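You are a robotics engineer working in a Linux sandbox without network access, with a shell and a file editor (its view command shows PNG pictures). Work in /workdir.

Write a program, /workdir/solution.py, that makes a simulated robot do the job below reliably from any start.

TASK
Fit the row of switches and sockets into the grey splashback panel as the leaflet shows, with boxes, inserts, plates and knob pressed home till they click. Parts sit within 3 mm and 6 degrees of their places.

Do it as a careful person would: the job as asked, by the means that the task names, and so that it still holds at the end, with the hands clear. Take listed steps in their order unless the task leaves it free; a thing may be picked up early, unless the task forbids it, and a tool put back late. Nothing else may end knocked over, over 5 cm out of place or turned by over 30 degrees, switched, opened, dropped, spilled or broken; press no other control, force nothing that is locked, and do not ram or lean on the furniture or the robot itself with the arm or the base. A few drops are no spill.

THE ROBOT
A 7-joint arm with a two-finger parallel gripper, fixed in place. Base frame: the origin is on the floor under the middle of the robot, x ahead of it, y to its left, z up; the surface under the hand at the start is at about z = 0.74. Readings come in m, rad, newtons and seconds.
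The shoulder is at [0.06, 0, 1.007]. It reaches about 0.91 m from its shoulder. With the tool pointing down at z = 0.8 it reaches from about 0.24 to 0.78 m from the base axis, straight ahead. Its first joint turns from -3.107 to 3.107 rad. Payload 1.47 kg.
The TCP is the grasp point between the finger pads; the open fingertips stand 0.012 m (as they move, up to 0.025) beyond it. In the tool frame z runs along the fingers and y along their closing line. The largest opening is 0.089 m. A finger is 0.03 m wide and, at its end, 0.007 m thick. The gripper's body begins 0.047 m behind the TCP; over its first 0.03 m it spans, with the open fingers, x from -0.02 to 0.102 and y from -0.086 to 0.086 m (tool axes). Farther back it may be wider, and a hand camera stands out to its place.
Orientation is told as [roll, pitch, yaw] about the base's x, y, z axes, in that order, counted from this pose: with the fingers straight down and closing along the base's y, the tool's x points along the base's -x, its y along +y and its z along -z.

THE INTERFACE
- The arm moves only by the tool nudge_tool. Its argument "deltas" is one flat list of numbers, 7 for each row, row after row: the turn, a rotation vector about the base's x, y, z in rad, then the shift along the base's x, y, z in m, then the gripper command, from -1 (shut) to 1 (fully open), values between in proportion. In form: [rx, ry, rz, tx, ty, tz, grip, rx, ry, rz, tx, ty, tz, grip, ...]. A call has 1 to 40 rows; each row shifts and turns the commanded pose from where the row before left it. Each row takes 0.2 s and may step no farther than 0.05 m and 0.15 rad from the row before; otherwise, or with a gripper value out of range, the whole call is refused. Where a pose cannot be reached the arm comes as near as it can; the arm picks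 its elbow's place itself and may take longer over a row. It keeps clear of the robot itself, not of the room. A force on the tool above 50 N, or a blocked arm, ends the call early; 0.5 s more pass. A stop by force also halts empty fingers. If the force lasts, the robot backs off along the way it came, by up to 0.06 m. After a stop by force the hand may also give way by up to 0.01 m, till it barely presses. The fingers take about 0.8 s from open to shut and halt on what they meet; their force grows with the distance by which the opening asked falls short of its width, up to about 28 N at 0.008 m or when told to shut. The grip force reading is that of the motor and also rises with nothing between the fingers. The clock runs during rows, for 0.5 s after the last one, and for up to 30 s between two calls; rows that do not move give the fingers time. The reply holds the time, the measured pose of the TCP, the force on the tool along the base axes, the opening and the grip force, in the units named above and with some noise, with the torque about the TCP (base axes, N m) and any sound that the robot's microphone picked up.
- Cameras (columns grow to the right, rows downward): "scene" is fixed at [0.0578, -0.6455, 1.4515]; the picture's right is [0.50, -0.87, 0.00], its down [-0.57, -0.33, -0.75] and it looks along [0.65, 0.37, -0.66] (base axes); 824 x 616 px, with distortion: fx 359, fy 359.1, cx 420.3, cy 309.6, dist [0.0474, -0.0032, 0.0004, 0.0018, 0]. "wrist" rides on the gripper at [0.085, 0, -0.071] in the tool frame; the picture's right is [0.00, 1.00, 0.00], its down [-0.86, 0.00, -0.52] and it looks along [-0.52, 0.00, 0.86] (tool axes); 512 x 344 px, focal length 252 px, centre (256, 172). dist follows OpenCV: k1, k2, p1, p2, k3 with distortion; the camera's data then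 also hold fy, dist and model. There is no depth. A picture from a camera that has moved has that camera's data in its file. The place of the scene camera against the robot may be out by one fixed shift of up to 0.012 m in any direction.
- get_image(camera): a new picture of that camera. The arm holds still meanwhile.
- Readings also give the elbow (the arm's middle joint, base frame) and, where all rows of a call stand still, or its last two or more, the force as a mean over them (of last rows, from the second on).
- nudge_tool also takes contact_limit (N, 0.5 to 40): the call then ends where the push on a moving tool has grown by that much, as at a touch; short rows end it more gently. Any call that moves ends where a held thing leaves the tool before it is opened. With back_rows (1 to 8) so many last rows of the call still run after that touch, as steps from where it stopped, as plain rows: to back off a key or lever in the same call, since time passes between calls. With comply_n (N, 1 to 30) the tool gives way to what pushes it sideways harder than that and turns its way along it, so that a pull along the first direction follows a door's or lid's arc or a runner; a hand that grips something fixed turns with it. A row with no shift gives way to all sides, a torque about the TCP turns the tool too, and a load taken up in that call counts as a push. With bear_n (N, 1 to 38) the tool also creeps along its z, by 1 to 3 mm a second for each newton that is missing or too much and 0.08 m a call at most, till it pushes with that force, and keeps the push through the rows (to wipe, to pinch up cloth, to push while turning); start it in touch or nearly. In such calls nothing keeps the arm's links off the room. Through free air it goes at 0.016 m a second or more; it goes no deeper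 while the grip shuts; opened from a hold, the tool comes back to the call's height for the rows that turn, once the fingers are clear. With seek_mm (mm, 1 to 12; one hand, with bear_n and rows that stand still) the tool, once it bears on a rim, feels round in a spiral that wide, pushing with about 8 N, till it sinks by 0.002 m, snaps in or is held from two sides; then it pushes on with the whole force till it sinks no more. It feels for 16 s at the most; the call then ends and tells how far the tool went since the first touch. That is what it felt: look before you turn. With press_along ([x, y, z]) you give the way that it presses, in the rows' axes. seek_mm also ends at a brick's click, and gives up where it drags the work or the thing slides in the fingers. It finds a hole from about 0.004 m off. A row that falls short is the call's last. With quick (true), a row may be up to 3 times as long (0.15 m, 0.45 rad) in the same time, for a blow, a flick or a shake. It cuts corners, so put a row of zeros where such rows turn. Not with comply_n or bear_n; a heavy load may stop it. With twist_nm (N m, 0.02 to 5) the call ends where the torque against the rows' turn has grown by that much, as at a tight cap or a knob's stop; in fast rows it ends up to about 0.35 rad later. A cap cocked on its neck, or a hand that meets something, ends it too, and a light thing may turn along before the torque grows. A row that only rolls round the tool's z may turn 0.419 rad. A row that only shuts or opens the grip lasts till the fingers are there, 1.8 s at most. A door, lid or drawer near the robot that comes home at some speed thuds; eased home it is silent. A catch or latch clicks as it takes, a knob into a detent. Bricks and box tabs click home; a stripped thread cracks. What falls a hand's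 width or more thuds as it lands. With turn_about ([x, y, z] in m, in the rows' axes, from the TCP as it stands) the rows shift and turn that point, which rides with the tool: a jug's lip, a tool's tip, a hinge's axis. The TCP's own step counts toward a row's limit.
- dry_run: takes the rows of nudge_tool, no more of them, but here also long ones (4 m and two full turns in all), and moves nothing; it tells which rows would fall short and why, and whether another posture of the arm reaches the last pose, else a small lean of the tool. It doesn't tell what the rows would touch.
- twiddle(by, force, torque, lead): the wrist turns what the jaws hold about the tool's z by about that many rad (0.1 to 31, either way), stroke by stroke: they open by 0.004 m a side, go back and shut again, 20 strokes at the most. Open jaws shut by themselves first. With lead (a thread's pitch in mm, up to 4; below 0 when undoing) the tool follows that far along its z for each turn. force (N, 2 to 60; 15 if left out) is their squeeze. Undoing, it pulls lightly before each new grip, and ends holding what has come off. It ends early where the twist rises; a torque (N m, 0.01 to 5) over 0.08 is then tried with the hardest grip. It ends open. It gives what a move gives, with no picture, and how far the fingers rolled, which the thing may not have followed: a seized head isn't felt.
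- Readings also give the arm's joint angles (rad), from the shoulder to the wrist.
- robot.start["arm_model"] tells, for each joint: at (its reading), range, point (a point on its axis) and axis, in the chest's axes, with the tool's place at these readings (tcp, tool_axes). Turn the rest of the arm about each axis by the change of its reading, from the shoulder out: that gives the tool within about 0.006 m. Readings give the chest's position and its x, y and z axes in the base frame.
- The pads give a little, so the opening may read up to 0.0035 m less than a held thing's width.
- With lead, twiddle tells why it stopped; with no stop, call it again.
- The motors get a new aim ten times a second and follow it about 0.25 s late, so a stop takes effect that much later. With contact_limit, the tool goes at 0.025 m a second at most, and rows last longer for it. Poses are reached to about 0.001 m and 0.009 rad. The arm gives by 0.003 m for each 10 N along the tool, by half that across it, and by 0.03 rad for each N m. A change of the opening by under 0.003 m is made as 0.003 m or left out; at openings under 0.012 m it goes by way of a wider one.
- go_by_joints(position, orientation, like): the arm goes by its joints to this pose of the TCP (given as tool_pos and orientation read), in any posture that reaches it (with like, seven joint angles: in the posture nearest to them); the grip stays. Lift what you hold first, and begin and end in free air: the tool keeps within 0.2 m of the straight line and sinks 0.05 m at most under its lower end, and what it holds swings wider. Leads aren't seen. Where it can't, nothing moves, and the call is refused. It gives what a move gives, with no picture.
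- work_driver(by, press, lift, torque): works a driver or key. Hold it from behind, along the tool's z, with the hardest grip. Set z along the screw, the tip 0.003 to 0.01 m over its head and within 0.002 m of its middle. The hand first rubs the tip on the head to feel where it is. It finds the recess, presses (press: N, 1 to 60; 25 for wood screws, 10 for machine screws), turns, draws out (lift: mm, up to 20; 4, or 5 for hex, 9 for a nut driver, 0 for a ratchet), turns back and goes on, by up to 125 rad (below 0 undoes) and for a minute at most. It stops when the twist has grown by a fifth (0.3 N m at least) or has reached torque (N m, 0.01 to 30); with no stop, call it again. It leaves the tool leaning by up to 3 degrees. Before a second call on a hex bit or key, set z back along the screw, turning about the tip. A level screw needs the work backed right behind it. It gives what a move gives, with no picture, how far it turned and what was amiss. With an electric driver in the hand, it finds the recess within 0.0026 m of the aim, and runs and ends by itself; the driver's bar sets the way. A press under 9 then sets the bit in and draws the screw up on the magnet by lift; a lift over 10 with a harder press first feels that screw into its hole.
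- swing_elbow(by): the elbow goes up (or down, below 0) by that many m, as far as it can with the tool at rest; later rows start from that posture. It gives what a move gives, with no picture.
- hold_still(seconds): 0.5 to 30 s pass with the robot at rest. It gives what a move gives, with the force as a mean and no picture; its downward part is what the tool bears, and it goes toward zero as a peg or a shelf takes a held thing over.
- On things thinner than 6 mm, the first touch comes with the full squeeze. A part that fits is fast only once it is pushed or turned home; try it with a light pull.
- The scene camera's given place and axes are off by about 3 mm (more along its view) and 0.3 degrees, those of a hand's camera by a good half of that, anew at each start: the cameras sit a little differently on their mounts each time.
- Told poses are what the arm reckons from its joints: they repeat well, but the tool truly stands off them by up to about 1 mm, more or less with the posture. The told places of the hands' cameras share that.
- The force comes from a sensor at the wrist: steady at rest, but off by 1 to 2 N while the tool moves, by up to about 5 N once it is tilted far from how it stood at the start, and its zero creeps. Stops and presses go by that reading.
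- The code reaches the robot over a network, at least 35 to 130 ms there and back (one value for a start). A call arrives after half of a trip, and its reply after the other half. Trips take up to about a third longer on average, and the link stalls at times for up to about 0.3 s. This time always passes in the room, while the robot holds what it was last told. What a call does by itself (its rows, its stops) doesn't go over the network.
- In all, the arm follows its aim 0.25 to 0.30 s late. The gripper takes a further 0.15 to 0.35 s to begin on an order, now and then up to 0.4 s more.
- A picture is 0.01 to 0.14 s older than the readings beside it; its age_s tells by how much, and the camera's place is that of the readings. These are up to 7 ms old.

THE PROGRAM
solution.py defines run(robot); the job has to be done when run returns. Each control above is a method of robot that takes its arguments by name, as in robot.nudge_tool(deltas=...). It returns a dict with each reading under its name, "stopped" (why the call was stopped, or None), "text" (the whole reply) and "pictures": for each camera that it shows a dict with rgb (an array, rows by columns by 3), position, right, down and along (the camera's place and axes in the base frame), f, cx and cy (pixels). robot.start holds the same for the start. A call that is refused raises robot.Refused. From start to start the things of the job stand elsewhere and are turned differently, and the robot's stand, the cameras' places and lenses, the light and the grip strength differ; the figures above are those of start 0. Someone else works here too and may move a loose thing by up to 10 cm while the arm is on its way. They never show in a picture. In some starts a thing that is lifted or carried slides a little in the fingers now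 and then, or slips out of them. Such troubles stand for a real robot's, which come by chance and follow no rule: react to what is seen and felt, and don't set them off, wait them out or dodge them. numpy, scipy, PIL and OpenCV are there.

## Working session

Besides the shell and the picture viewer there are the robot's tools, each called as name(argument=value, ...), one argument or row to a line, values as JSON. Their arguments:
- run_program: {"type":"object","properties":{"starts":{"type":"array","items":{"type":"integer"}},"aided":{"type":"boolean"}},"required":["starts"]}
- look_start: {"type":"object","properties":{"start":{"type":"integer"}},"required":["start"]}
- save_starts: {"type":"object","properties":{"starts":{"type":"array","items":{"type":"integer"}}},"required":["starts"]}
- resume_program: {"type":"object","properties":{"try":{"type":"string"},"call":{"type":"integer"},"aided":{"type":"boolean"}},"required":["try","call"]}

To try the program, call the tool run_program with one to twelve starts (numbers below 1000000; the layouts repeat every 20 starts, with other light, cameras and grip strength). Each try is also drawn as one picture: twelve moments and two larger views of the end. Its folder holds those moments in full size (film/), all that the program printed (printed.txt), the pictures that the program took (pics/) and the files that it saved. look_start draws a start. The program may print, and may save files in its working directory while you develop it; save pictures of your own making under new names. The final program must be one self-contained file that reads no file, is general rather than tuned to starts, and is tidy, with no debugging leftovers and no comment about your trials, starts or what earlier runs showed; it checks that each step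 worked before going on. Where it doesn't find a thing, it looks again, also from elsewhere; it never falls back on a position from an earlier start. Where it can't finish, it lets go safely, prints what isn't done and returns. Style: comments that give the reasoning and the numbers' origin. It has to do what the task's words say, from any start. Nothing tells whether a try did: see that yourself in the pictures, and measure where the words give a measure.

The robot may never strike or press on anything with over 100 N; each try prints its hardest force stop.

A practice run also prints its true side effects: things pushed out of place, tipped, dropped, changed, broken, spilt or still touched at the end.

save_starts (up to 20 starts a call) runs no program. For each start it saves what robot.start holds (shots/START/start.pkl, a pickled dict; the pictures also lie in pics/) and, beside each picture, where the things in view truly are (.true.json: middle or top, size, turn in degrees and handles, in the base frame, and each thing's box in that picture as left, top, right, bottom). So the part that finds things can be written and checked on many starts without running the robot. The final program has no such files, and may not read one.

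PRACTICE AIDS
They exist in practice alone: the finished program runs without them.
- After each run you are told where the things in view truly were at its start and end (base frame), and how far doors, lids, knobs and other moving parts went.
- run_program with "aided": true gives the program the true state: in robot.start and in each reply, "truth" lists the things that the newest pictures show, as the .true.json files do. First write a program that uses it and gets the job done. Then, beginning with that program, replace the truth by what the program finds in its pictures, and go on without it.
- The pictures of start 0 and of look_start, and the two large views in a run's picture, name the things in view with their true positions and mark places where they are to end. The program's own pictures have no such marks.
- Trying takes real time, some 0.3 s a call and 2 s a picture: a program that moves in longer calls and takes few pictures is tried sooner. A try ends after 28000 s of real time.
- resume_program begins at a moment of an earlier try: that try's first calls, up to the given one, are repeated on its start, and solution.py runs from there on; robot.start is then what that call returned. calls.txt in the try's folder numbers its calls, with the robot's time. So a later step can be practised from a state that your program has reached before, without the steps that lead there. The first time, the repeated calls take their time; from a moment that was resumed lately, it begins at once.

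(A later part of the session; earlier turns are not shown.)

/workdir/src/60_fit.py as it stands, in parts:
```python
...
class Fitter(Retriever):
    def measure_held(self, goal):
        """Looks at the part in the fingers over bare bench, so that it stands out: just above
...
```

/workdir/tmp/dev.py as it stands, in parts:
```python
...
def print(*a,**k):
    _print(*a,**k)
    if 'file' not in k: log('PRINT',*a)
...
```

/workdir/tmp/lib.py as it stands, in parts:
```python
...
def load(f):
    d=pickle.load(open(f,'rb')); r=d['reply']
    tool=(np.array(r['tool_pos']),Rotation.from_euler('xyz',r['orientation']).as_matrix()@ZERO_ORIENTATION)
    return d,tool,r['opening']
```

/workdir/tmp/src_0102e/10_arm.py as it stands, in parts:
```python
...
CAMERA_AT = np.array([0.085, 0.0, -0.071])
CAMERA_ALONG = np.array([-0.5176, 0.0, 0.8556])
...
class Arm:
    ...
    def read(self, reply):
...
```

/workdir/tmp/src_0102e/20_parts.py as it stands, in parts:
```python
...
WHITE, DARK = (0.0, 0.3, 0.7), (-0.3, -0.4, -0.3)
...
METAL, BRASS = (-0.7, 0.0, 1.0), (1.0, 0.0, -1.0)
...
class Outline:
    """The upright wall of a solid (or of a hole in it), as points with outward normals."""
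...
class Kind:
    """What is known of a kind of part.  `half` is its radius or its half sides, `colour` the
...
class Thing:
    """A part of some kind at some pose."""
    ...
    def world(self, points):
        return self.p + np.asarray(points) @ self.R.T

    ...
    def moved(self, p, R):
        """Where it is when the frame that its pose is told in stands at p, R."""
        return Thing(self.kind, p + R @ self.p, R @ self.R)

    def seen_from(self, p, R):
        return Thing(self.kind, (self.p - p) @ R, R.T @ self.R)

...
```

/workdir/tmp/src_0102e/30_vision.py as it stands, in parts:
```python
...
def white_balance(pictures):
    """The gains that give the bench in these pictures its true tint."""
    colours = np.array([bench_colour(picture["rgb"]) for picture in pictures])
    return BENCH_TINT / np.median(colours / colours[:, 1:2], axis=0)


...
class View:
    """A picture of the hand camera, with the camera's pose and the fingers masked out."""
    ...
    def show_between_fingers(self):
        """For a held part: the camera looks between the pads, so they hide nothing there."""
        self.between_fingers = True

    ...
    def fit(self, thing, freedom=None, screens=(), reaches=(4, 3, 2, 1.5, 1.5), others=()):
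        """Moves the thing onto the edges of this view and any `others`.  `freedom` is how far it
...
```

View /workdir/tmp/m.png

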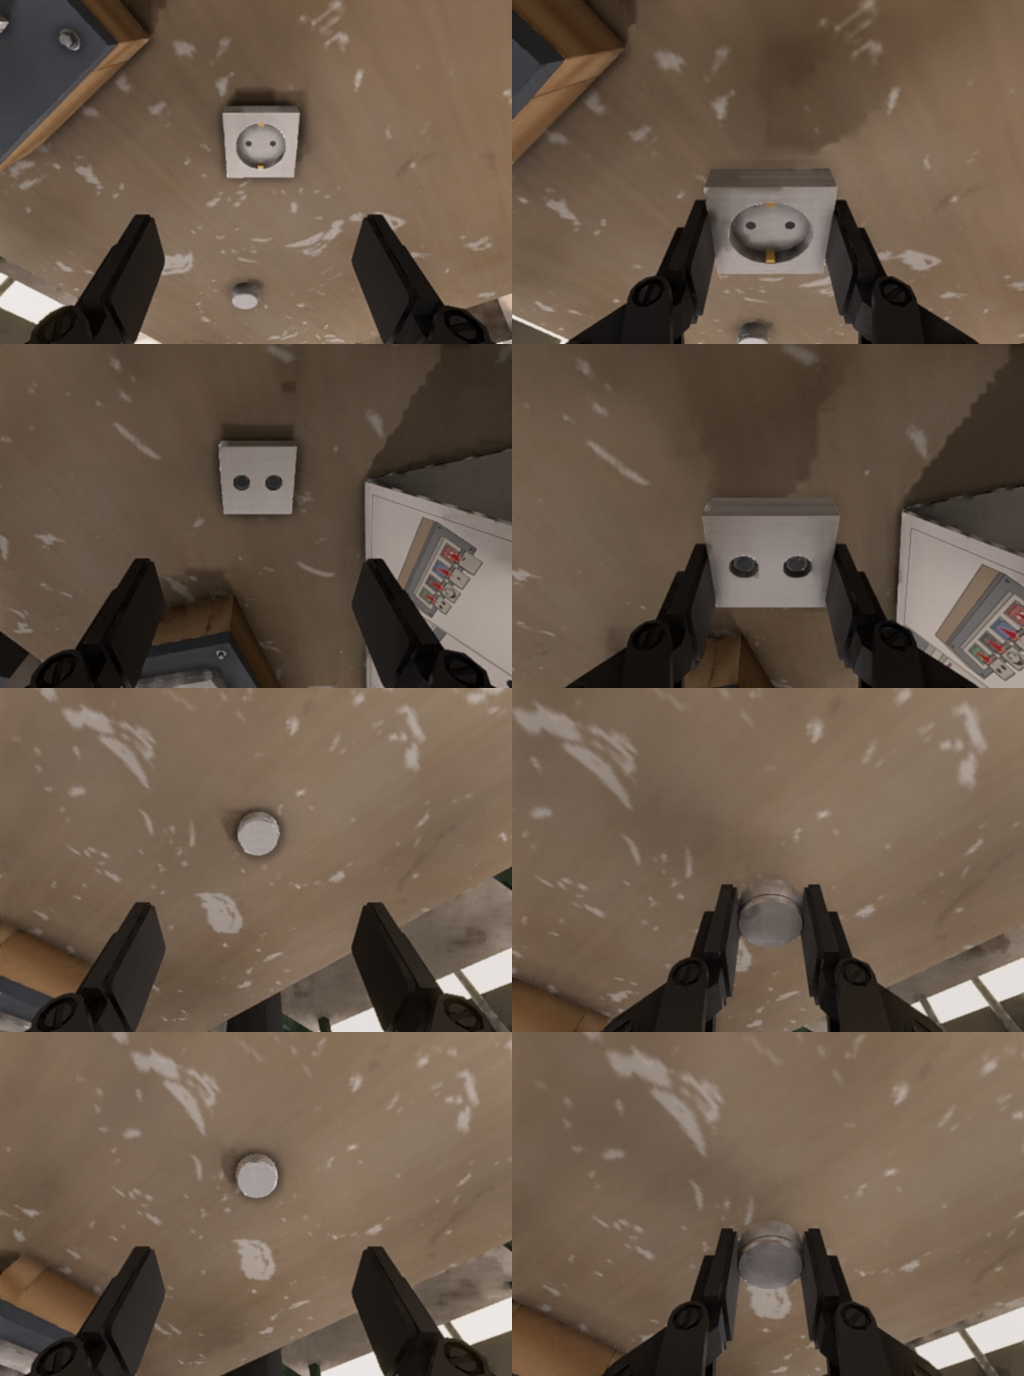

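```bash
cd /workdir; cat tmp/lib.py | head -40; cat src/40_bench.py | sed -n 1,70p; cat runs/119_start423/pics/421_wrist.json; ls runs | tail -50 | tr '\n' ' '; ls runs/*/d_*measure_held.pkl | wc -l; cat tmp/stat.py
```

```text
import glob,pickle,sys,os
def log(*a): pass
def _st(*a): pass
exec(''.join(open(f).read() for f in sorted(glob.glob('/workdir/src/[0-8]*.py'))))
np.set_printoptions(precision=3,suppress=True,linewidth=200)
def load(f):
    d=pickle.load(open(f,'rb')); r=d['reply']
    tool=(np.array(r['tool_pos']),Rotation.from_euler('xyz',r['orientation']).as_matrix()@ZERO_ORIENTATION)
    return d,tool,r['opening']
# ---------------------------------------------------------------------------------------------
# The bench: what lies where, and how to move the hand over it.
# ---------------------------------------------------------------------------------------------
GROUPS = [[BOX], *[[kind] for kind in INSERTS], [FRAME], PLATES, [KNOB]]    # by shared outline
SURE = 0.7                  # paint splashes on the bench score up to 0.6, parts mostly over 0.8


class Bench:
    def __init__(self, robot):
        self.robot, self.arm = robot, Arm(robot)
        self.gains, self.mount = None, np.zeros(6)
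        self.panel = self.leaflet = self.ground = None
        self.loose, self.fitted = [], []
        self.last_seen = {}             # for each kind, where to look first if it goes missing
        self.held = None                # the part in the fingers, in the tool's axes,
        self.hold = 0.0                 # and the opening at which they halted on it
        self.surveys = 0

    def look(self):
        picture = self.robot.get_image(camera="wrist")["pictures"]["wrist"]
        gains = white_balance([picture]) if self.gains is None else self.gains
        return View(picture, (self.arm.p, self.arm.R), self.arm.opening, gains, self.mount)

    def look_down(self, az, r, height=0.3):
        """A picture with the hand leaning so that the camera, 0.1 m higher, looks straight down."""
        p, R = from_polar(np.array([az, r, TABLE + height, 0.0, -0.5, 0.0]))
        while self.leaflet and self.leaflet.distance(p + self.body() @ R.T).min() < 0.01:
            p = p + 0.02 * UP
        self.travel(p, R)
        return self.look()

    def still_wanted(self, kind):
        return (4 if kind is BOX else 1) - sum(thing.kind is kind for thing in self.fitted)

    def candidates(self, kind):
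        return sorted((t for t in self.loose if t.kind is kind), key=lambda t: -t.score)

    def obstacles(self, but=None):
        """All that stands on the bench; of doubtful sightings only as many as there are parts."""
        loose = [thing for group in GROUPS for kind in group
                 for thing in self.candidates(kind)[:self.still_wanted(kind)]]
        return [thing for thing in [self.panel, self.leaflet, *self.fitted, *loose]
                if thing is not None and thing is not but]

    def clearance(self, points, obstacles):
        return min(thing.distance(points).min() for thing in obstacles)

    def body(self):
        points, held = hand_points(self.arm.opening), self.held
        if held is None:
            return points
        return np.vstack([points, held.corners(), held.corners(held.kind.height)])

    def route(self, p, R, bulge):
        """Poses along an arc to p, R, drawn in by `bulge`, each as low as clears what is under
        it.  An empty hand stays above all loose parts, in case one has been moved."""
        start, end, body = to_polar(*self.arm.aim), to_polar(p, R), self.body()
        change = np.abs(end - start)
        length = np.hypot(change[0] * max(start[1], end[1]), change[1]) + 2 * bulge
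        turn = np.linalg.norm(change[3:5]) + abs((end - start)[[0, 5]].sum())
        n = int(max(length / (0.035 if self.held is None else 0.02), turn / 0.13)) + 1
        stations = np.linspace(start, end, n + 1)
        stations[:, 1] -= bulge * np.sin(np.linspace(0, np.pi, n + 1))
        poses = [from_polar(c) for c in stations]
        points = np.array([q + body @ axes.T for q, axes in poses])
        floor = np.full(points.shape[:2], TABLE + (0.075 if self.held is None else 0.045))
        for thing in self.obstacles(but=self.leaflet):
            near = flat_distance(thing.local(points), thing.kind.half) < 0.03
            floor[near] = np.maximum(floor[near], thing.p[2] + thing.kind.height + 0.012)
        heights = stations[:, 2] + np.maximum((floor - points[..., 2]).max(1), 0)
{"position": [0.8116, 0.0142, 0.8815], "right": [0.0199, -0.9998, 0.0002], "down": [-0.8567, -0.0171, 0.5155], "along": [-0.5154, -0.0104, -0.8568], "f": 252.0, "cx": 256.0, "cy": 172.0, "age_s": 0.026}109_start342 109_start343 109_start344 109_start345 109_start346 109_start347 109_start348 109_start349 110_start350 110_start351 110_start352 110_start353 110_start354 110_start355 110_start356 110_start357 110_start358 110_start359 111_start357 112_start357 113_start357 114_start357 115_start357 116_start357 117_start360 117_start361 117_start362 117_start363 117_start364 117_start365 117_start366 117_start367 117_start368 117_start369 118_start402 118_start406 118_start408 118_start415 118_start417 118_start419 119_start420 119_start421 119_start422 119_start423 119_start424 119_start425 119_start426 119_start427 119_start428 119_start429 756
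import glob,re,sys,numpy as np,collections
E=[];T=collections.defaultdict(list);M=collections.defaultdict(list)
for r in sys.argv[1:]:
  for f in sorted(glob.glob('runs/%s*/log.txt'%r)):
    part='';calls=set();last=None;n=0
    for l in open(f):
        m=re.search(r'SNAP \d+ fit_part (.*)',l)
        if m: part=m[1].split()[-1];n=0;last=None
        m=re.search(r'  try (\d+)',l)
        if m and m[1]!=last: n+=1;last=m[1]
        if 'lower True' in l: T[part].append(n)
        m=re.search(r'  match (\S+)',l)
        if m: M[part].append(float(m[1]))
        e=re.search(r'held #.*true-est \[(.*?)\] yaw (\S+)',l)
        if e: E.append((part,*map(float,e[1].split()),float(e[2])))
        if 'RESULT' in l or 'DROP' in l: print(f.split('/')[1],l.strip()[:100])
for k in ('box','insert','frame','plate','knob'):
    a=np.array([e[1:] for e in E if k in e[0]])
    print(k,'tries mean %.2f max %d'%(np.mean(T[k]),max(T[k])),'match min %.2f med %.2f'%(min(M[k]),np.median(M[k])) if M[k] else '',('rms %s'%np.sqrt((a**2).mean(0)).round(2)) if len(a) else '')
```

```bash
cd /workdir; cat src/00_head.py src/10_arm.py; sed -n '70,200p' src/40_bench.py
```

```text
"""Fit a row of four switches and sockets into the splashback panel, as its leaflet shows.

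Everything is found with the hand camera.  The panel is fixed, so it is measured once, from
several sides, which also calibrates the camera's mount.  Each loose part is then looked at just
before it is gripped, measured again in the fingers, lowered into its place by feel, pressed
home and checked.  Lengths are in m, angles in rad, forces in N, all in the base frame unless
said otherwise.
"""
from collections import namedtuple
from functools import lru_cache
from itertools import product

import cv2
import numpy as np
from scipy.spatial import Delaunay
from scipy.spatial.transform import Rotation

UP = np.array([0.0, 0.0, 1.0])


def rot(vector):
    return Rotation.from_rotvec(vector).as_matrix()


def rot_z(angle):
    c, s = np.cos(angle), np.sin(angle)
    return np.array([[c, -s, 0.0], [s, c, 0.0], [0.0, 0.0, 1.0]])


def turn_between(R_from, R_to):
    return Rotation.from_matrix(R_to @ R_from.T).as_rotvec()


def unit(angle):
    return np.array([np.cos(angle), np.sin(angle), 0.0])


def wrap(angle, period=2 * np.pi):
    return (angle + period / 2) % period - period / 2


def at_height(p, z):
    return np.array([p[0], p[1], z])


class Trouble(Exception):
    """A step did not come out as it should."""


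class Missing(Trouble):
    """A part is not to be found, or cannot be got at."""


# ---------------------------------------------------------------------------------------------
# The arm.  Link lengths are those of robot.start["arm_model"].
# ---------------------------------------------------------------------------------------------
SHOULDER = np.array([0.06, 0.0, 1.007])
ARM_LENGTH = 0.649          # shoulder to wrist joint with the elbow straight
HAND_LENGTH = 0.247         # wrist joint to TCP along the tool's z ...
HAND_OFFSET = 0.076         # ... and across it
TWIST_LIMIT = 2.9           # the last joint ends at 3.05 either way
MAX_OPENING = 0.0889
CAMERA_AT = np.array([0.085, 0.0, -0.071])
CAMERA_ALONG = np.array([-0.5176, 0.0, 0.8556])
ZERO_ORIENTATION = np.diag([-1.0, 1.0, -1.0])


def tool_axes(heading, lean=0.0, toward=None):
    """Fingers down with the camera on the `heading` side, their tips then swung by `lean`."""
    d = unit(heading if toward is None else toward)
    return rot(lean * np.cross(d, UP)) @ rot_z(heading) @ np.diag([1.0, -1.0, -1.0])


def azimuth(p):
    return np.arctan2(p[1] - SHOULDER[1], p[0] - SHOULDER[0])


def radius(p):
    return np.hypot(p[0] - SHOULDER[0], p[1] - SHOULDER[1])


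def to_polar(p, R):
    """A pose as azimuth, radius, height, lean (2) and twist: what is safe to interpolate,
    since the arm then swings round its stand and never winds its last joint past the end."""
    az = azimuth(p)
    local = rot_z(-az) @ R
    axis = np.cross(-UP, local[:, 2])
    lean = axis / np.sinc(np.arccos(np.clip(-local[2, 2], -1, 1)) / np.pi)
    x = rot(-lean) @ local[:, 0]
    return np.array([az, radius(p), p[2], lean[0], lean[1], np.arctan2(x[1], x[0])])


def from_polar(c):
    p = at_height(SHOULDER + c[1] * unit(c[0]), c[2])
    return p, rot_z(c[0]) @ rot([c[3], c[4], 0.0]) @ tool_axes(c[5])


def twist_of(p, R):
    """How far a pose winds the last joint from the middle of its range."""
    return abs(to_polar(p, R)[5])


def reachable(p, R, spare=0.008):
    wrist = p - HAND_LENGTH * R[:, 2] - SHOULDER
    along = wrist @ R[:, 2]
    across = np.linalg.norm(wrist - along * R[:, 2])
    return (np.hypot(along, across - HAND_OFFSET) < ARM_LENGTH - spare
            and min(radius(p), np.hypot(*wrist[:2])) > 0.24 and twist_of(p, R) < TWIST_LIMIT)


def tip_length(opening):
    """How far the fingertips stand beyond the TCP.  They ride on 55 mm links, which gives the
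    told 12 mm when open and 25 mm near shut."""
    return np.sqrt(0.055 ** 2 - (opening / 2 - 0.009) ** 2) - 0.030


@lru_cache(16)
def hand_points(opening):
    """Points on the outside of the fingers, the housing and the camera, in the tool's axes.
    A finger is 7 mm thick at its tip and, with its link, 0.45 mm thicker for each mm behind."""
    tip, points = tip_length(opening), []
    for side in (-1, 1):
        for x in np.linspace(-0.015, 0.015, 5):
            points.append((x, side * opening / 2, tip))
            points += [(x, side * (opening / 2 + 0.007 + 0.45 * back), tip - back)
                       for back in (0.0, 0.01, 0.02, 0.03, 0.04, 0.05, 0.065, 0.08)]
    for x, half, z in ((-0.027, 0.052, -0.047), (0.027, 0.052, -0.047), (-0.056, 0.04, -0.08),
                       (-0.056, 0.04, -0.12), (0.07, 0.022, -0.06), (0.102, 0.022, -0.062),
                       (0.113, 0.022, -0.095), (0.06, 0.05, -0.16)):
        points += [(x, y, z) for y in np.linspace(-half, half, 5)]
    return np.array(points)


class Arm:
    """Moves to absolute poses.  The robot only takes steps, so the pose aimed at is kept here."""

    def __init__(self, robot):
        self.robot = robot
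        self.grip = 1.0
        self.clicks = 0                 # catches heard to take, less those heard to let go
        self.read(robot.start)
        self.aim = self.p, self.R

    def read(self, reply):
        self.reply = reply
        self.p = np.array(reply["tool_pos"])
        self.R = Rotation.from_euler("xyz", reply["orientation"]).as_matrix() @ ZERO_ORIENTATION
        self.opening = reply["opening"]
        self.force = np.array(reply["contact_force"])
        heard = str(reply.get("heard"))
        self.clicks += heard.count("snap") + heard.count("click") - heard.count("pop")

    @property
    def tip_height(self):
        return self.p[2] + tip_length(self.opening) * self.R[2, 2]

    @property
    def heading(self):
        return np.arctan2(self.R[1, 0], self.R[0, 0])

    def send(self, rows, **options):
        """Runs rows of (turn, shift); tells whether all of them ran."""
        for first in range(0, len(rows), 40):
            deltas = [float(x) for row in rows[first:first + 40] for x in (*row, self.grip)]
            self.read(self.robot.nudge_tool(deltas=deltas, **options))
            if self.reply["stopped"]:
                self.aim = self.p, self.R
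                return False
        # Where the arm stands further from the aim than its load explains, the aim is wrong.
        give = 0.0015 + 0.0005 * np.linalg.norm(self.force)
        if (np.linalg.norm(self.p - self.aim[0]) > give
                or np.linalg.norm(turn_between(self.R, self.aim[1])) > 12 * give):
            self.aim = self.p, self.R
        return True

    def follow(self, poses, step=0.04, **options):
        rows = []
        for p, R in poses:
            shift, turn = p - self.aim[0], turn_between(self.aim[1], R)
            n = int(max(np.linalg.norm(shift) / step, np.linalg.norm(turn) / 0.14)) + 1
            rows += [np.r_[turn, shift] / n] * n
            self.aim = p, R
        return self.send(rows, **options)

    def line(self, p, R=None, **options):
        return self.follow([(p, self.aim[1] if R is None else R)], **options)

    def rise(self, by, **options):
        return self.line(self.aim[0] + by * UP, **options)

    def feel_down(self, by, limit=4.0, step=0.003):
        """Goes down slowly; tells whether it got all the way without touching anything.  A stop
        comes about one step late, which adds 3 N for each mm of the step."""
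        return self.rise(-by, step=step, contact_limit=limit)

    def settle(self, p, R):
        """Takes out what the arm is off by.  Its motors move in steps of about 0.5 mm."""
        for attempt in range(4):
            self.aim = self.p, self.R if attempt == 0 else R
            if not self.line(p, R, step=0.015) or np.linalg.norm((p - self.p)[:2]) < 0.0004:
                break

    def press(self, forces, done):
        """Pushes down with one force after the other until done(); gives the tips' height then.
        The arm gives up to 0.55 mm for each newton, and a quarter of that outward: so the push
        slants inward, and its aim is taken back at the end."""
        along = -UP - 0.23 * unit(azimuth(self.p))
        for force in forces:
            self.send([np.zeros(6)] * 4, bear_n=force, press_along=[float(x) for x in along])
            log('    bear', force, self.tip_height, self.force)
            if done():
                break
        height = self.tip_height
        self.send([np.r_[0, 0, 0, -0.00055 * max(self.force[2], 0.0) * along] / 3] * 3)
        self.aim = self.p, self.R
        return height

    def bear(self, rows, force, along=-UP):
        """Runs rows while the tool keeps pushing with `force`; tells whether all of them ran."""
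        done = self.send(rows, bear_n=float(force), press_along=[float(x) for x in along])
        self.aim = self.p, self.R
        return done

    def wait(self, seconds):
        """Lets the arm and the fingers come to rest, and goes on from where they then are."""
        self.send([np.zeros(6)] * int(seconds / 0.2))
        self.aim = self.p, self.R

    def rub(self, radius):
        """Drags what is under the fingertips round a circle.  Friction keeps the push sideways
        to about the 4 N that they bear with, which is too little to unseat anything."""
        path = [np.zeros(3)] * 3 + [radius * unit(a) for a in np.linspace(0, 2 * np.pi, 13)]
        self.send([np.r_[0, 0, 0, b - a] for a, b in zip(path, path[1:] + path[:1])], bear_n=4.0)
        self.aim = self.p, self.R

    def ask_opening(self, opening):
        """Sets the opening for the rows to come; tells whether that is a change."""
        before, self.grip = self.grip, float(np.clip(2 * opening / MAX_OPENING - 1, -1, 1))
        return self.grip != before

    def set_opening(self, opening):
        if self.ask_opening(opening):
            self.send([np.zeros(6)])

    @property
    def wound(self):
        """Whether a hand that leant far has left the wrist flipped or the elbow out sideways."""
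        joints = self.reply["joint angles"]
        return joints[5] < 0 or max(abs(joints[2]), abs(joints[4])) > 1.5

    def unwind(self):
        """Goes up and takes the plain posture: elbow up, camera outward, last joint mid range."""
        az, height = azimuth(self.p), TABLE + 0.32
        self.rise(max(height - self.p[2], 0.0))
        orientation = Rotation.from_matrix(tool_axes(az) @ ZERO_ORIENTATION).as_euler("xyz")
        self.read(self.robot.go_by_joints(
            position=[float(x) for x in at_height(SHOULDER + 0.45 * unit(az), height)],
            orientation=[float(x) for x in orientation],
            like=[float(az), 0.0, 0.0, 1.9, 0.0, 1.3, 0.0]))
        self.aim = self.p, self.R


        heights = stations[:, 2] + np.maximum((floor - points[..., 2]).max(1), 0)
        apart = np.abs(np.subtract.outer(np.arange(n + 1), np.arange(n + 1)))
        heights = (heights - 0.015 * apart).max(1)          # climb ahead of what is high
        return [(at_height(q, z), axes) for (q, axes), z in zip(poses, heights)]

    def travel(self, p, R, descend=True):
        """Up, over and down to p, R, keeping off the leaflet."""
        if self.held is None and self.arm.wound:
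            self.arm.unwind()
        body = self.body()

        def room(route):
            points = np.array([q + body @ axes.T for q, axes in route[1:-1] or route])
            return self.leaflet.distance(points).min() if self.leaflet else 1.0

        routes = [self.route(p, R, 0.0)]
        for bulge in (0.03, 0.07, 0.12):
            if room(routes[-1]) < 0.015:
                routes.append(self.route(p, R, bulge))
        arrived = self.arm.follow(max(routes, key=room) + ([(p, R)] if descend else []))
        self.check_hold()
        if not arrived:
            raise Trouble("the arm was stopped on its way")

    def check_hold(self):
        arm = self.arm
        if self.held is None or abs(arm.opening - self.hold) < 0.0055:
            return
        arm.wait(1.0)
        if 0.003 < arm.opening < self.hold:
            # The fingers have caught it again, at some thinner place higher up.
            self.held.p, self.hold = self.held.p + 0.025 * UP, arm.opening
            raise Trouble(f"the {self.held.kind.name} has slid down in the fingers")
        thing, self.held = self.held.moved(arm.p, arm.R), None
        self.last_seen[thing.kind.face_up] = thing.p
        arm.rise(0.03)
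        log('DROP at', self.panel.local(thing.p) * 1e3)
        raise Trouble(f"the {thing.kind.name} has slipped out of the fingers")

    def measure_panel(self):
        """Finds the panel and the leaflet, and calibrates the camera on the panel."""
        arm = self.arm
        arm.unwind()
        ahead = azimuth(arm.p)
        for r, turn in product((0.5, 0.6, 0.42), (0.0, -0.4, 0.4, -0.8, 0.8, -1.2, 1.2, -1.6, 1.6)):
            self.panel = find_panel(self.look_down(ahead + turn, r))
            if self.panel:
                break
        else:
            raise Trouble("the panel is not to be seen")
        for r in (0.55, 0.62, 0.68):
            view = self.look_down(azimuth(self.panel.p), r)
            panel = self.panel = find_panel(view) or self.panel
            self.leaflet = find_leaflet(view, panel)
            if self.leaflet:
                break

        # Views from three sides part the mount's errors from the panel's place; one that leans
        # and one from nearer by part its shift from its turn.
        back, views = panel.yaw + np.pi / 2, []
        for turn, lean, distance in ((0.0, 0.35, 0.25), (1.57, 0.0, 0.27), (0.0, 0.0, 0.27),
                                     (-1.57, 0.0, 0.27), (0.0, 0.0, 0.2)):
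            R = tool_axes(back + turn, lean)
            p = panel.p + PANEL_HEIGHT * UP - R @ (distance * CAMERA_ALONG + CAMERA_AT)
            if reachable(p, R):
                self.travel(p, R)
                views.append(self.look())

        # A light touch on the board gives its height as the arm reckons it.
        arm.set_opening(0.0)
        self.travel(panel.world([0.0, -0.052, PANEL_HEIGHT + 0.012 + tip_length(0.0)]),
                    tool_axes(back))
        if arm.feel_down(0.02) or abs(arm.tip_height - TABLE - PANEL_HEIGHT) > 0.005:
            raise Trouble("the panel is not where it was seen")
        panel.p[2] = arm.tip_height - PANEL_HEIGHT
        arm.rise(0.02)
        self.mount = calibrate(views, panel)
        self.gains = white_balance([view.picture for view in views])

    def survey(self):
        """Looks over the whole bench, each time from other places."""
        self.arm.set_opening(MAX_OPENING)
        turns = azimuth(self.panel.p) + 0.42 * np.arange(-2, 3) + (0, 0.2, -0.2)[self.surveys % 3]
        self.surveys += 1
        for r, azimuths in ((0.36, turns[::2]), (0.52, turns[::-1]), (0.66, turns)):
            for az in azimuths:
                view = self.look_down(az, r)
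                self.notice(view, view.at, 0.36)
        if self.ground is None:         # wherever a part has lain there is bench to put one on
            self.ground = Delaunay(np.vstack([t.corners() if t is self.panel else t.p
                                              for t in self.obstacles(but=self.leaflet)])[:, :2])

    def off_ground(self, points):
        return self.ground.find_simplex(points[..., :2]) < 0

    def look_around(self, p):
        self.arm.set_opening(MAX_OPENING)
        return self.notice(self.look_down(azimuth(p), np.clip(radius(p), 0.36, 0.68)), p, 0.2)

    def notice(self, view, centre, span):
        """Brings the list of loose parts up to date round `centre`; gives those seen now."""
        seen = [thing for group in GROUPS if any(map(self.still_wanted, group))
                for thing in view.find(group, centre, span, self.panel.p[2], [self.panel])
                if self.still_wanted(thing.kind) and thing.score > 0.35
                and not (self.leaflet and self.leaflet.distance(thing.p) < 0)]
        for old in self.loose:
            # What is not found again where it should be in plain sight becomes doubtful.
            if (np.abs(old.p - centre)[:2].max() < span - 0.04
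                    and view.sees(old.corners(old.kind.height), [self.panel]).all()):
                old.match *= 0.6
        for thing in sorted(seen, key=lambda t: -t.score):
            clash = [old for old in self.loose
                     if min(old.distance(thing.p), thing.distance(old.p)) < 0.005]
            if all(old.score < thing.score + 0.3 * (old.kind is thing.kind) for old in clash):
                # A doubtful sighting does not rule out a part of another kind.
                gone = [old for old in clash if old.kind is thing.kind or thing.score > SURE]
                self.loose = [old for old in self.loose if old not in gone] + [thing]
                if thing.score > SURE:
                    self.last_seen[thing.kind] = thing.p
        self.loose = [thing for thing in self.loose if thing.score > 0.15]
        return [thing for thing in seen if thing in self.loose]
```

```bash
cd /workdir; cat > tmp/k1.py <<'P'
exec(open('/workdir/tmp/lib.py').read())
import json
from PIL import Image
S=[]
for f in sorted(glob.glob('runs/*/d_*measure_held.pkl')):
    if int(f.split('/')[1][:3])<60: continue
    d,tool,op=load(f)
    if d['held'] and d['held'][0]=='knob':
        t=[t for t in d['truth'] or [] if 'knob' in t['name']]
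        S.append(dict(f=f,pic=d['pic'],tool=tool,op=op,gains=d['gains'],mount=d['mount'],p=d['held'][1],R=d['held'][2],true=t[0]['centre'] if t else None))
print(len(S), sum(s['true'] is not None for s in S))
print(np.array([s['p'] for s in S]).mean(0)*1e3,np.array([s['p'] for s in S]).std(0)*1e3, np.mean([s['op'] for s in S]))
p0=np.median([s['p'] for s in S],0); R0=np.diag([1.,-1,-1]); op=np.median([s['op'] for s in S])
C=np.array([[0,1,0],[-0.8556,0,-0.5176],CAMERA_ALONG]).T
def frompng(f):
    j=json.load(open(f[:-4]+'.json')); j={k:np.array(v) if isinstance(v,list) else v for k,v in j.items()}
    j['rgb']=np.array(Image.open(f).convert('RGB'))
    return j
for r in sorted(glob.glob('runs/1[01][0179]_*')):
    if int(r.split('/')[1][:3]) not in (109,110,117,119): continue
    P=sorted(glob.glob(r+'/pics/*_wrist.png'),key=lambda f:int(f.split('/')[-1].split('_')[0]))
    if 'All parts' not in open(r+'/printed.txt').read() and '423' not in r: continue
    fs=[P[-1]] if '423' not in r else P[-15::2]
    if '429' in r: fs=[P[-3],P[-1]]
    gains=white_balance([frompng(f) for f in P[3:8]])
    for f in fs:
        j=frompng(f); A=np.array([j[k] for k in('right','down','along')]).T
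        R=Rotation.from_matrix(A@C.T).as_matrix(); p=j['position']-R@CAMERA_AT
        S.append(dict(f=f,pic=j,tool=(p,R),op=op,gains=gains,mount=np.zeros(6),p=p0,R=R0,true=None))
pickle.dump(S,open('tmp/knobs.pkl','wb')); print(len(S))
ims=[cv2.resize(s['pic']['rgb'][170:290,200:320],None,fx=1,fy=1) for s in S]
while len(ims)%12: ims.append(ims[0]*0)
Image.fromarray(np.vstack([np.hstack(ims[i:i+12]) for i in range(0,len(ims),12)])).save('tmp/m.png')
P
python3 tmp/k1.py
```

```text
41 21
[-0.159  0.    27.358] [1.183 0.    0.562] 0.03149024390243902
85
```

View /workdir/tmp/m.png

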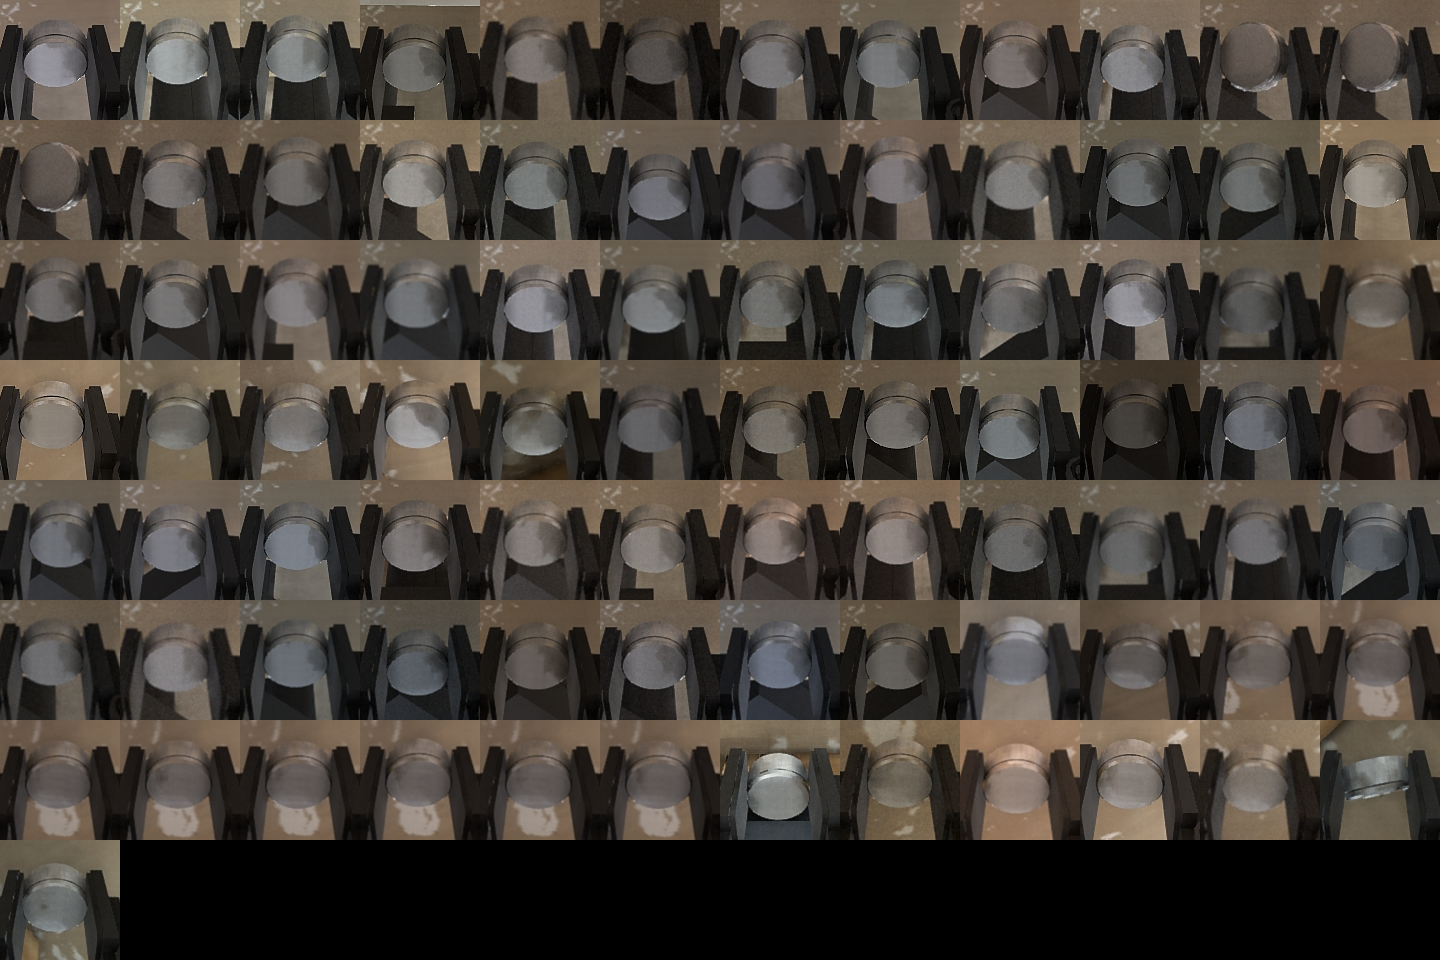

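```bash
cd /workdir; cat > tmp/k2.py <<'P'
exec(open('/workdir/tmp/lib.py').read())
S=pickle.load(open('tmp/knobs.pkl','rb'))
mixes={'W':WHITE,'M':METAL,'m2':(-1.0,0.0,1.4),'m3':(-1.4,0,2.0),'m4':(-1.0,0,2.0),'m5':(-2.0,0,2.6)}
print(list(mixes))
for s in S:
    v=View(s['pic'],s['tool'],s['op'],s['gains'],s['mount']); v.show_between_fingers()
    out=[]
    for m in mixes.values():
        k=Kind("knob", 0.016, 0.015, "white", [Outline(0.0145, 0.0145, 0.015, m)])
        held=Thing(k,s['p'],s['R'])
        fr=np.r_[np.abs(held.R.T)@[0.0015,0.0003,0.0003],[0.005]*3]
        t=v.fit(held.moved(*s['tool']),fr,reaches=(5,4,2.5,1.5,1.5))
        h=t.seen_from(*s['tool'])
        e=(s['true']-t.world([0,0,.0075]))@s['tool'][1] if s['true'] is not None else h.p-s['p']
        out.append('%.2f %5.1f'%(t.match,e[0]*1e3))
    print(s['f'][5:18],'T' if s['true'] is not None else ' ',' | '.join(out))
P
python3 tmp/k2.py
```

```text
['W', 'M', 'm2', 'm3', 'm4', 'm5']
082_start210/ T 0.84   0.2 | 0.91   0.2 | 0.91   0.2 | 0.91   0.2 | 0.91   0.2 | 0.91   0.3
082_start218/ T 0.84  -0.0 | 0.88   0.0 | 0.88   0.0 | 0.88   0.0 | 0.88   0.0 | 0.88   0.1
097_start218/ T 0.66   0.2 | 0.69   0.2 | 0.69   0.2 | 0.72   0.2 | 0.66   0.2 | 0.75   0.3
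098_start213/ T 0.44  -1.2 | 0.72   2.2 | 0.72   2.2 | 0.72   2.2 | 0.38  -1.2 | 0.72   2.2
100_start221/ T 0.75  -0.3 | 0.78  -0.3 | 0.81  -0.4 | 0.81  -0.3 | 0.75  -0.3 | 0.81  -0.4
100_start223/ T 0.81  -1.2 | 0.88  -1.1 | 0.91  -1.1 | 0.88  -1.1 | 0.84  -1.1 | 0.91  -1.1
100_start226/ T 0.81   0.8 | 0.88   0.9 | 0.91   0.9 | 0.91   0.9 | 0.88   0.9 | 0.94   0.9
100_start230/ T 0.78  -0.8 | 0.88  -0.6 | 0.91  -0.6 | 0.91  -0.6 | 0.88  -0.6 | 0.91  -0.6
100_start234/ T 0.78   0.4 | 0.78   0.5 | 0.88   0.5 | 0.88   0.5 | 0.84   0.5 | 0.88   0.5
100_start238/ T 0.91   0.9 | 0.97   1.0 | 0.97   1.0 | 0.97   1.0 | 0.97   0.9 | 0.97   1.0
102_start222/ T 0.38   2.6 | 0.38   2.7 | 0.41   2.7 | 0.41   2.7 | 0.41   2.7 | 0.44   2.7
102_start222/ T 0.34   3.3 | 0.34   3.4 | 0.41   3.4 | 0.41   3.4 | 0.34   3.4 | 0.44   3.4
102_start222/ T 0.44   2.8 | 0.31   2.8 | 0.41   2.8 | 0.44   2.7 | 0.44   2.7 | 0.44   2.8
102_start222/ T 0.72   0.5 | 0.81   0.6 | 0.84   0.6 | 0.81   0.6 | 0.81   0.6 | 0.88   0.6
105_start264/ T 0.88  -0.8 | 0.78  -0.8 | 0.81  -0.7 | 0.88  -0.7 | 0.88  -0.7 | 0.88  -0.7
106_start302/   0.78  -0.2 | 0.78  -0.2 | 0.81  -0.2 | 0.81  -0.2 | 0.78  -0.2 | 0.81  -0.2
106_start303/   0.84  -0.9 | 0.91  -0.9 | 0.94  -0.9 | 0.94  -0.9 | 0.94  -0.9 | 0.94  -1.0
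106_start304/   0.88   0.3 | 0.88   0.3 | 0.88   0.3 | 0.88   0.2 | 0.88   0.3 | 0.88   0.2
106_start305/   0.62  -0.3 | 0.69  -0.3 | 0.78  -0.3 | 0.78  -0.3 | 0.75  -0.3 | 0.81  -0.3
106_start306/   0.75   0.1 | 0.84   0.1 | 0.84   0.1 | 0.84   0.0 | 0.84   0.0 | 0.88   0.0
106_start307/   0.78  -0.4 | 0.81  -0.4 | 0.81  -0.5 | 0.81  -0.4 | 0.84  -0.4 | 0.84  -0.5
106_start308/   0.88  -1.0 | 0.81  -1.0 | 0.78  -1.0 | 0.88  -1.0 | 0.88  -1.0 | 0.81  -1.0
106_start309/   0.84  -0.3 | 0.75  -0.4 | 0.75  -0.4 | 0.78  -0.4 | 0.84  -0.3 | 0.75  -0.4
106_start310/   0.81  -0.5 | 0.91  -0.5 | 0.91  -0.5 | 0.91  -0.5 | 0.84  -0.5 | 0.91  -0.5
108_start311/   0.62   0.1 | 0.66   0.1 | 0.66   0.1 | 0.66   0.1 | 0.62   0.1 | 0.69   0.1
108_start312/   0.69  -0.2 | 0.72  -0.3 | 0.72  -0.3 | 0.72  -0.3 | 0.72  -0.2 | 0.84  -0.3
108_start313/   0.81  -0.4 | 0.84  -0.4 | 0.88  -0.5 | 0.91  -0.4 | 0.84  -0.4 | 0.91  -0.4
108_start314/   0.66   0.4 | 0.69   0.3 | 0.69   0.3 | 0.75   0.3 | 0.72   0.2 | 0.78   0.3
108_start315/   0.84  -0.6 | 0.91  -0.6 | 0.94  -0.6 | 0.94  -0.6 | 0.88  -0.6 | 0.94  -0.6
108_start316/   0.88  -0.4 | 0.88  -0.4 | 0.91  -0.4 | 0.91  -0.4 | 0.88  -0.4 | 0.91  -0.4
108_start317/   0.81  -0.5 | 0.75  -0.6 | 0.81  -0.6 | 0.81  -0.6 | 0.88  -0.6 | 0.84  -0.6
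108_start318/   0.69  -0.9 | 0.75  -0.9 | 0.78  -0.9 | 0.75  -0.9 | 0.69  -0.9 | 0.84  -0.9
108_start319/   0.59  -0.3 | 0.47  -0.3 | 0.59  -0.2 | 0.59  -0.2 | 0.62  -0.3 | 0.69  -0.2
108_start321/   0.94   0.1 | 1.00   0.2 | 1.00   0.1 | 1.00   0.1 | 1.00   0.1 | 1.00   0.1
111_start357/   0.50  -0.3 | 0.50  -0.3 | 0.62  -0.4 | 0.62  -0.4 | 0.59  -0.4 | 0.66  -0.4
118_start402/ T 0.66   0.5 | 0.69   0.5 | 0.75   0.5 | 0.75   0.5 | 0.75   0.5 | 0.78   0.5
118_start406/ T 0.72  -0.2 | 0.75  -0.2 | 0.75  -0.2 | 0.78  -0.2 | 0.75  -0.2 | 0.81  -0.2
118_start408/ T 0.62   0.2 | 0.72   0.1 | 0.75   0.1 | 0.72   0.1 | 0.69   0.1 | 0.78   0.1
118_start415/ T 0.66  -0.3 | 0.72  -0.3 | 0.75  -0.3 | 0.75  -0.3 | 0.69  -0.3 | 0.78  -0.3
118_start417/ T 0.78  -0.1 | 0.78  -0.0 | 0.81  -0.1 | 0.81  -0.1 | 0.78  -0.1 | 0.81  -0.1
118_start419/ T 0.78   0.3 | 0.75   0.3 | 0.75   0.3 | 0.75   0.3 | 0.78   0.3 | 0.75   0.3
109_start341/   0.19   0.7 | 0.22  -1.2 | 0.22  -1.3 | 0.22  -1.2 | 0.31  -1.1 | 0.25  -1.2
109_start342/   0.44  -0.4 | 0.41  -0.4 | 0.41  -0.3 | 0.44  -0.3 | 0.44  -0.4 | 0.44  -0.3
109_start343/   0.84  -1.0 | 0.88  -1.1 | 0.91  -1.1 | 0.91  -1.1 | 0.91  -1.1 | 0.94  -1.1
109_start344/   0.19  -2.1 | 0.19  -2.7 | 0.19  -2.7 | 0.19  -2.1 | 0.22  -2.1 | 0.16  -1.5
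109_start345/   0.78  -0.0 | 0.78  -0.1 | 0.78  -0.1 | 0.78  -0.1 | 0.78  -0.1 | 0.81  -0.1
109_start346/   0.81  -1.3 | 0.81  -1.3 | 0.84  -1.3 | 0.84  -1.3 | 0.81  -1.3 | 0.88  -1.3
109_start347/   0.41   0.1 | 0.38   0.1 | 0.38   0.1 | 0.41   0.1 | 0.41   0.0 | 0.41   0.1
109_start348/   0.25   0.8 | 0.19   0.5 | 0.19   0.5 | 0.22   0.5 | 0.28   0.6 | 0.22  -0.2
109_start349/   0.22  -0.5 | 0.75  -2.6 | 0.78  -2.6 | 0.78  -2.6 | 0.22  -0.5 | 0.78  -2.6
110_start350/   0.94  -1.4 | 0.94  -1.4 | 0.94  -1.4 | 0.94  -1.4 | 0.94  -1.4 | 0.97  -1.5
110_start351/   0.56  -2.3 | 0.53  -2.2 | 0.56  -2.1 | 0.53  -2.0 | 0.56  -2.2 | 0.59  -2.0
110_start352/   0.50   1.2 | 0.53   1.1 | 0.53   1.1 | 0.53   1.1 | 0.50   1.2 | 0.53   1.1
110_start353/   0.25   0.4 | 0.56  -2.6 | 0.59  -2.6 | 0.25  -1.0 | 0.28   0.3 | 0.28   0.3
110_start354/   0.50   2.4 | 0.47   2.2 | 0.47   2.2 | 0.53   2.0 | 0.56   2.3 | 0.53   1.6
110_start355/   0.47   1.2 | 0.53   1.2 | 0.53   1.2 | 0.50   1.2 | 0.50   1.2 | 0.50   1.1
110_start356/   0.91  -2.3 | 0.97  -2.4 | 0.97  -2.4 | 1.00  -2.4 | 0.94  -2.4 | 0.34  -0.5
110_start357/   0.41  -0.8 | 0.06  -0.8 | 0.12  -0.8 | 0.12  -0.7 | 0.22  -1.8 | 0.12  -0.8
110_start358/   0.44   2.1 | 0.47   2.1 | 0.47   2.0 | 0.47   2.0 | 0.50   2.1 | 0.50   2.0
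110_start359/   0.41  -0.1 | 0.56  -1.7 | 0.69  -1.7 | 0.69  -1.7 | 0.62  -1.5 | 0.72  -1.7
117_start361/   0.25   1.1 | 0.25   1.1 | 0.25   1.0 | 0.25   1.0 | 0.34   1.0 | 0.31   1.0
117_start362/   0.81  -1.8 | 0.78  -1.9 | 0.81  -1.9 | 0.81  -1.9 | 0.81  -1.8 | 0.81  -1.9
117_start363/   0.72   0.1 | 0.88   0.0 | 0.88   0.0 | 0.88  -0.0 | 0.88   0.0 | 0.94  -0.0
117_start364/   0.38  -2.6 | 0.22  -2.2 | 0.31  -2.2 | 0.41  -2.6 | 0.41  -2.7 | 0.38  -2.4
117_start365/   0.78  -1.6 | 0.72  -1.5 | 0.75  -1.6 | 0.75  -1.7 | 0.75  -1.6 | 0.75  -1.7
117_start367/   0.72  -1.0 | 0.81  -1.0 | 0.84  -1.0 | 0.84  -1.0 | 0.81  -1.0 | 0.88  -1.1
117_start368/   0.44   0.1 | 0.41   0.1 | 0.47   0.0 | 0.50   0.0 | 0.44  -0.1 | 0.50  -0.0
117_start369/   0.59  -1.1 | 0.56  -1.1 | 0.56  -1.1 | 0.56  -1.2 | 0.56  -1.2 | 0.56  -1.2
119_start421/   0.44   2.0 | 0.56   2.0 | 0.56   2.0 | 0.56   2.1 | 0.50   2.1 | 0.59   2.1
119_start422/   0.75  -0.3 | 0.69  -0.3 | 0.75  -0.3 | 0.75  -0.4 | 0.78  -0.5 | 0.72  -0.5
119_start423/   0.38   0.7 | 0.72  -0.6 | 0.72  -0.7 | 0.72  -0.6 | 0.72  -0.6 | 0.75  -0.7
119_start423/   0.44   0.4 | 0.53   0.4 | 0.56   0.4 | 0.56   0.4 | 0.47   0.4 | 0.56   0.4
119_start423/   0.38   1.3 | 0.47  -0.3 | 0.47  -0.4 | 0.53  -1.2 | 0.34   1.0 | 0.56  -1.1
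119_start423/   0.25   1.1 | 0.56  -0.3 | 0.62  -0.4 | 0.69  -0.4 | 0.34   0.7 | 0.69  -0.4
119_start423/   0.28   1.0 | 0.53  -0.6 | 0.53  -0.9 | 0.56  -1.0 | 0.38   0.9 | 0.56  -1.0
119_start423/   0.44   0.6 | 0.62   0.5 | 0.62   0.5 | 0.56   0.5 | 0.50   0.5 | 0.62   0.5
119_start423/   0.41   2.3 | 0.41  -0.4 | 0.50  -0.5 | 0.47  -0.9 | 0.41   1.1 | 0.56  -0.9
119_start423/   0.41   2.4 | 0.53  -0.4 | 0.56  -0.8 | 0.56  -0.8 | 0.28   1.2 | 0.56  -0.8
119_start424/   0.09  -1.3 | 0.09   2.1 | 0.12   2.1 | 0.16   1.3 | 0.16   0.0 | 0.22   0.2
119_start425/   0.75   0.4 | 0.78   0.4 | 0.78   0.3 | 0.78   0.4 | 0.78   0.4 | 0.78   0.3
119_start426/   0.44   0.4 | 0.41   0.4 | 0.44   0.4 | 0.41   0.4 | 0.44   0.4 | 0.44   0.5
119_start427/   0.22  -0.7 | 0.19  -1.2 | 0.28  -1.0 | 0.41  -0.8 | 0.19  -1.1 | 0.50  -0.7
119_start428/   0.41   0.4 | 0.53  -2.3 | 0.62  -2.3 | 0.38  -0.7 | 0.41  -0.7 | 0.44  -0.9
119_start429/   0.28   2.0 | 0.22   1.8 | 0.22   1.8 | 0.28   1.7 | 0.28   1.8 | 0.19   1.6
119_start429/   0.41  -0.5 | 0.69  -2.3 | 0.66  -2.3 | 0.69  -2.3 | 0.66  -2.2 | 0.72  -2.2
```

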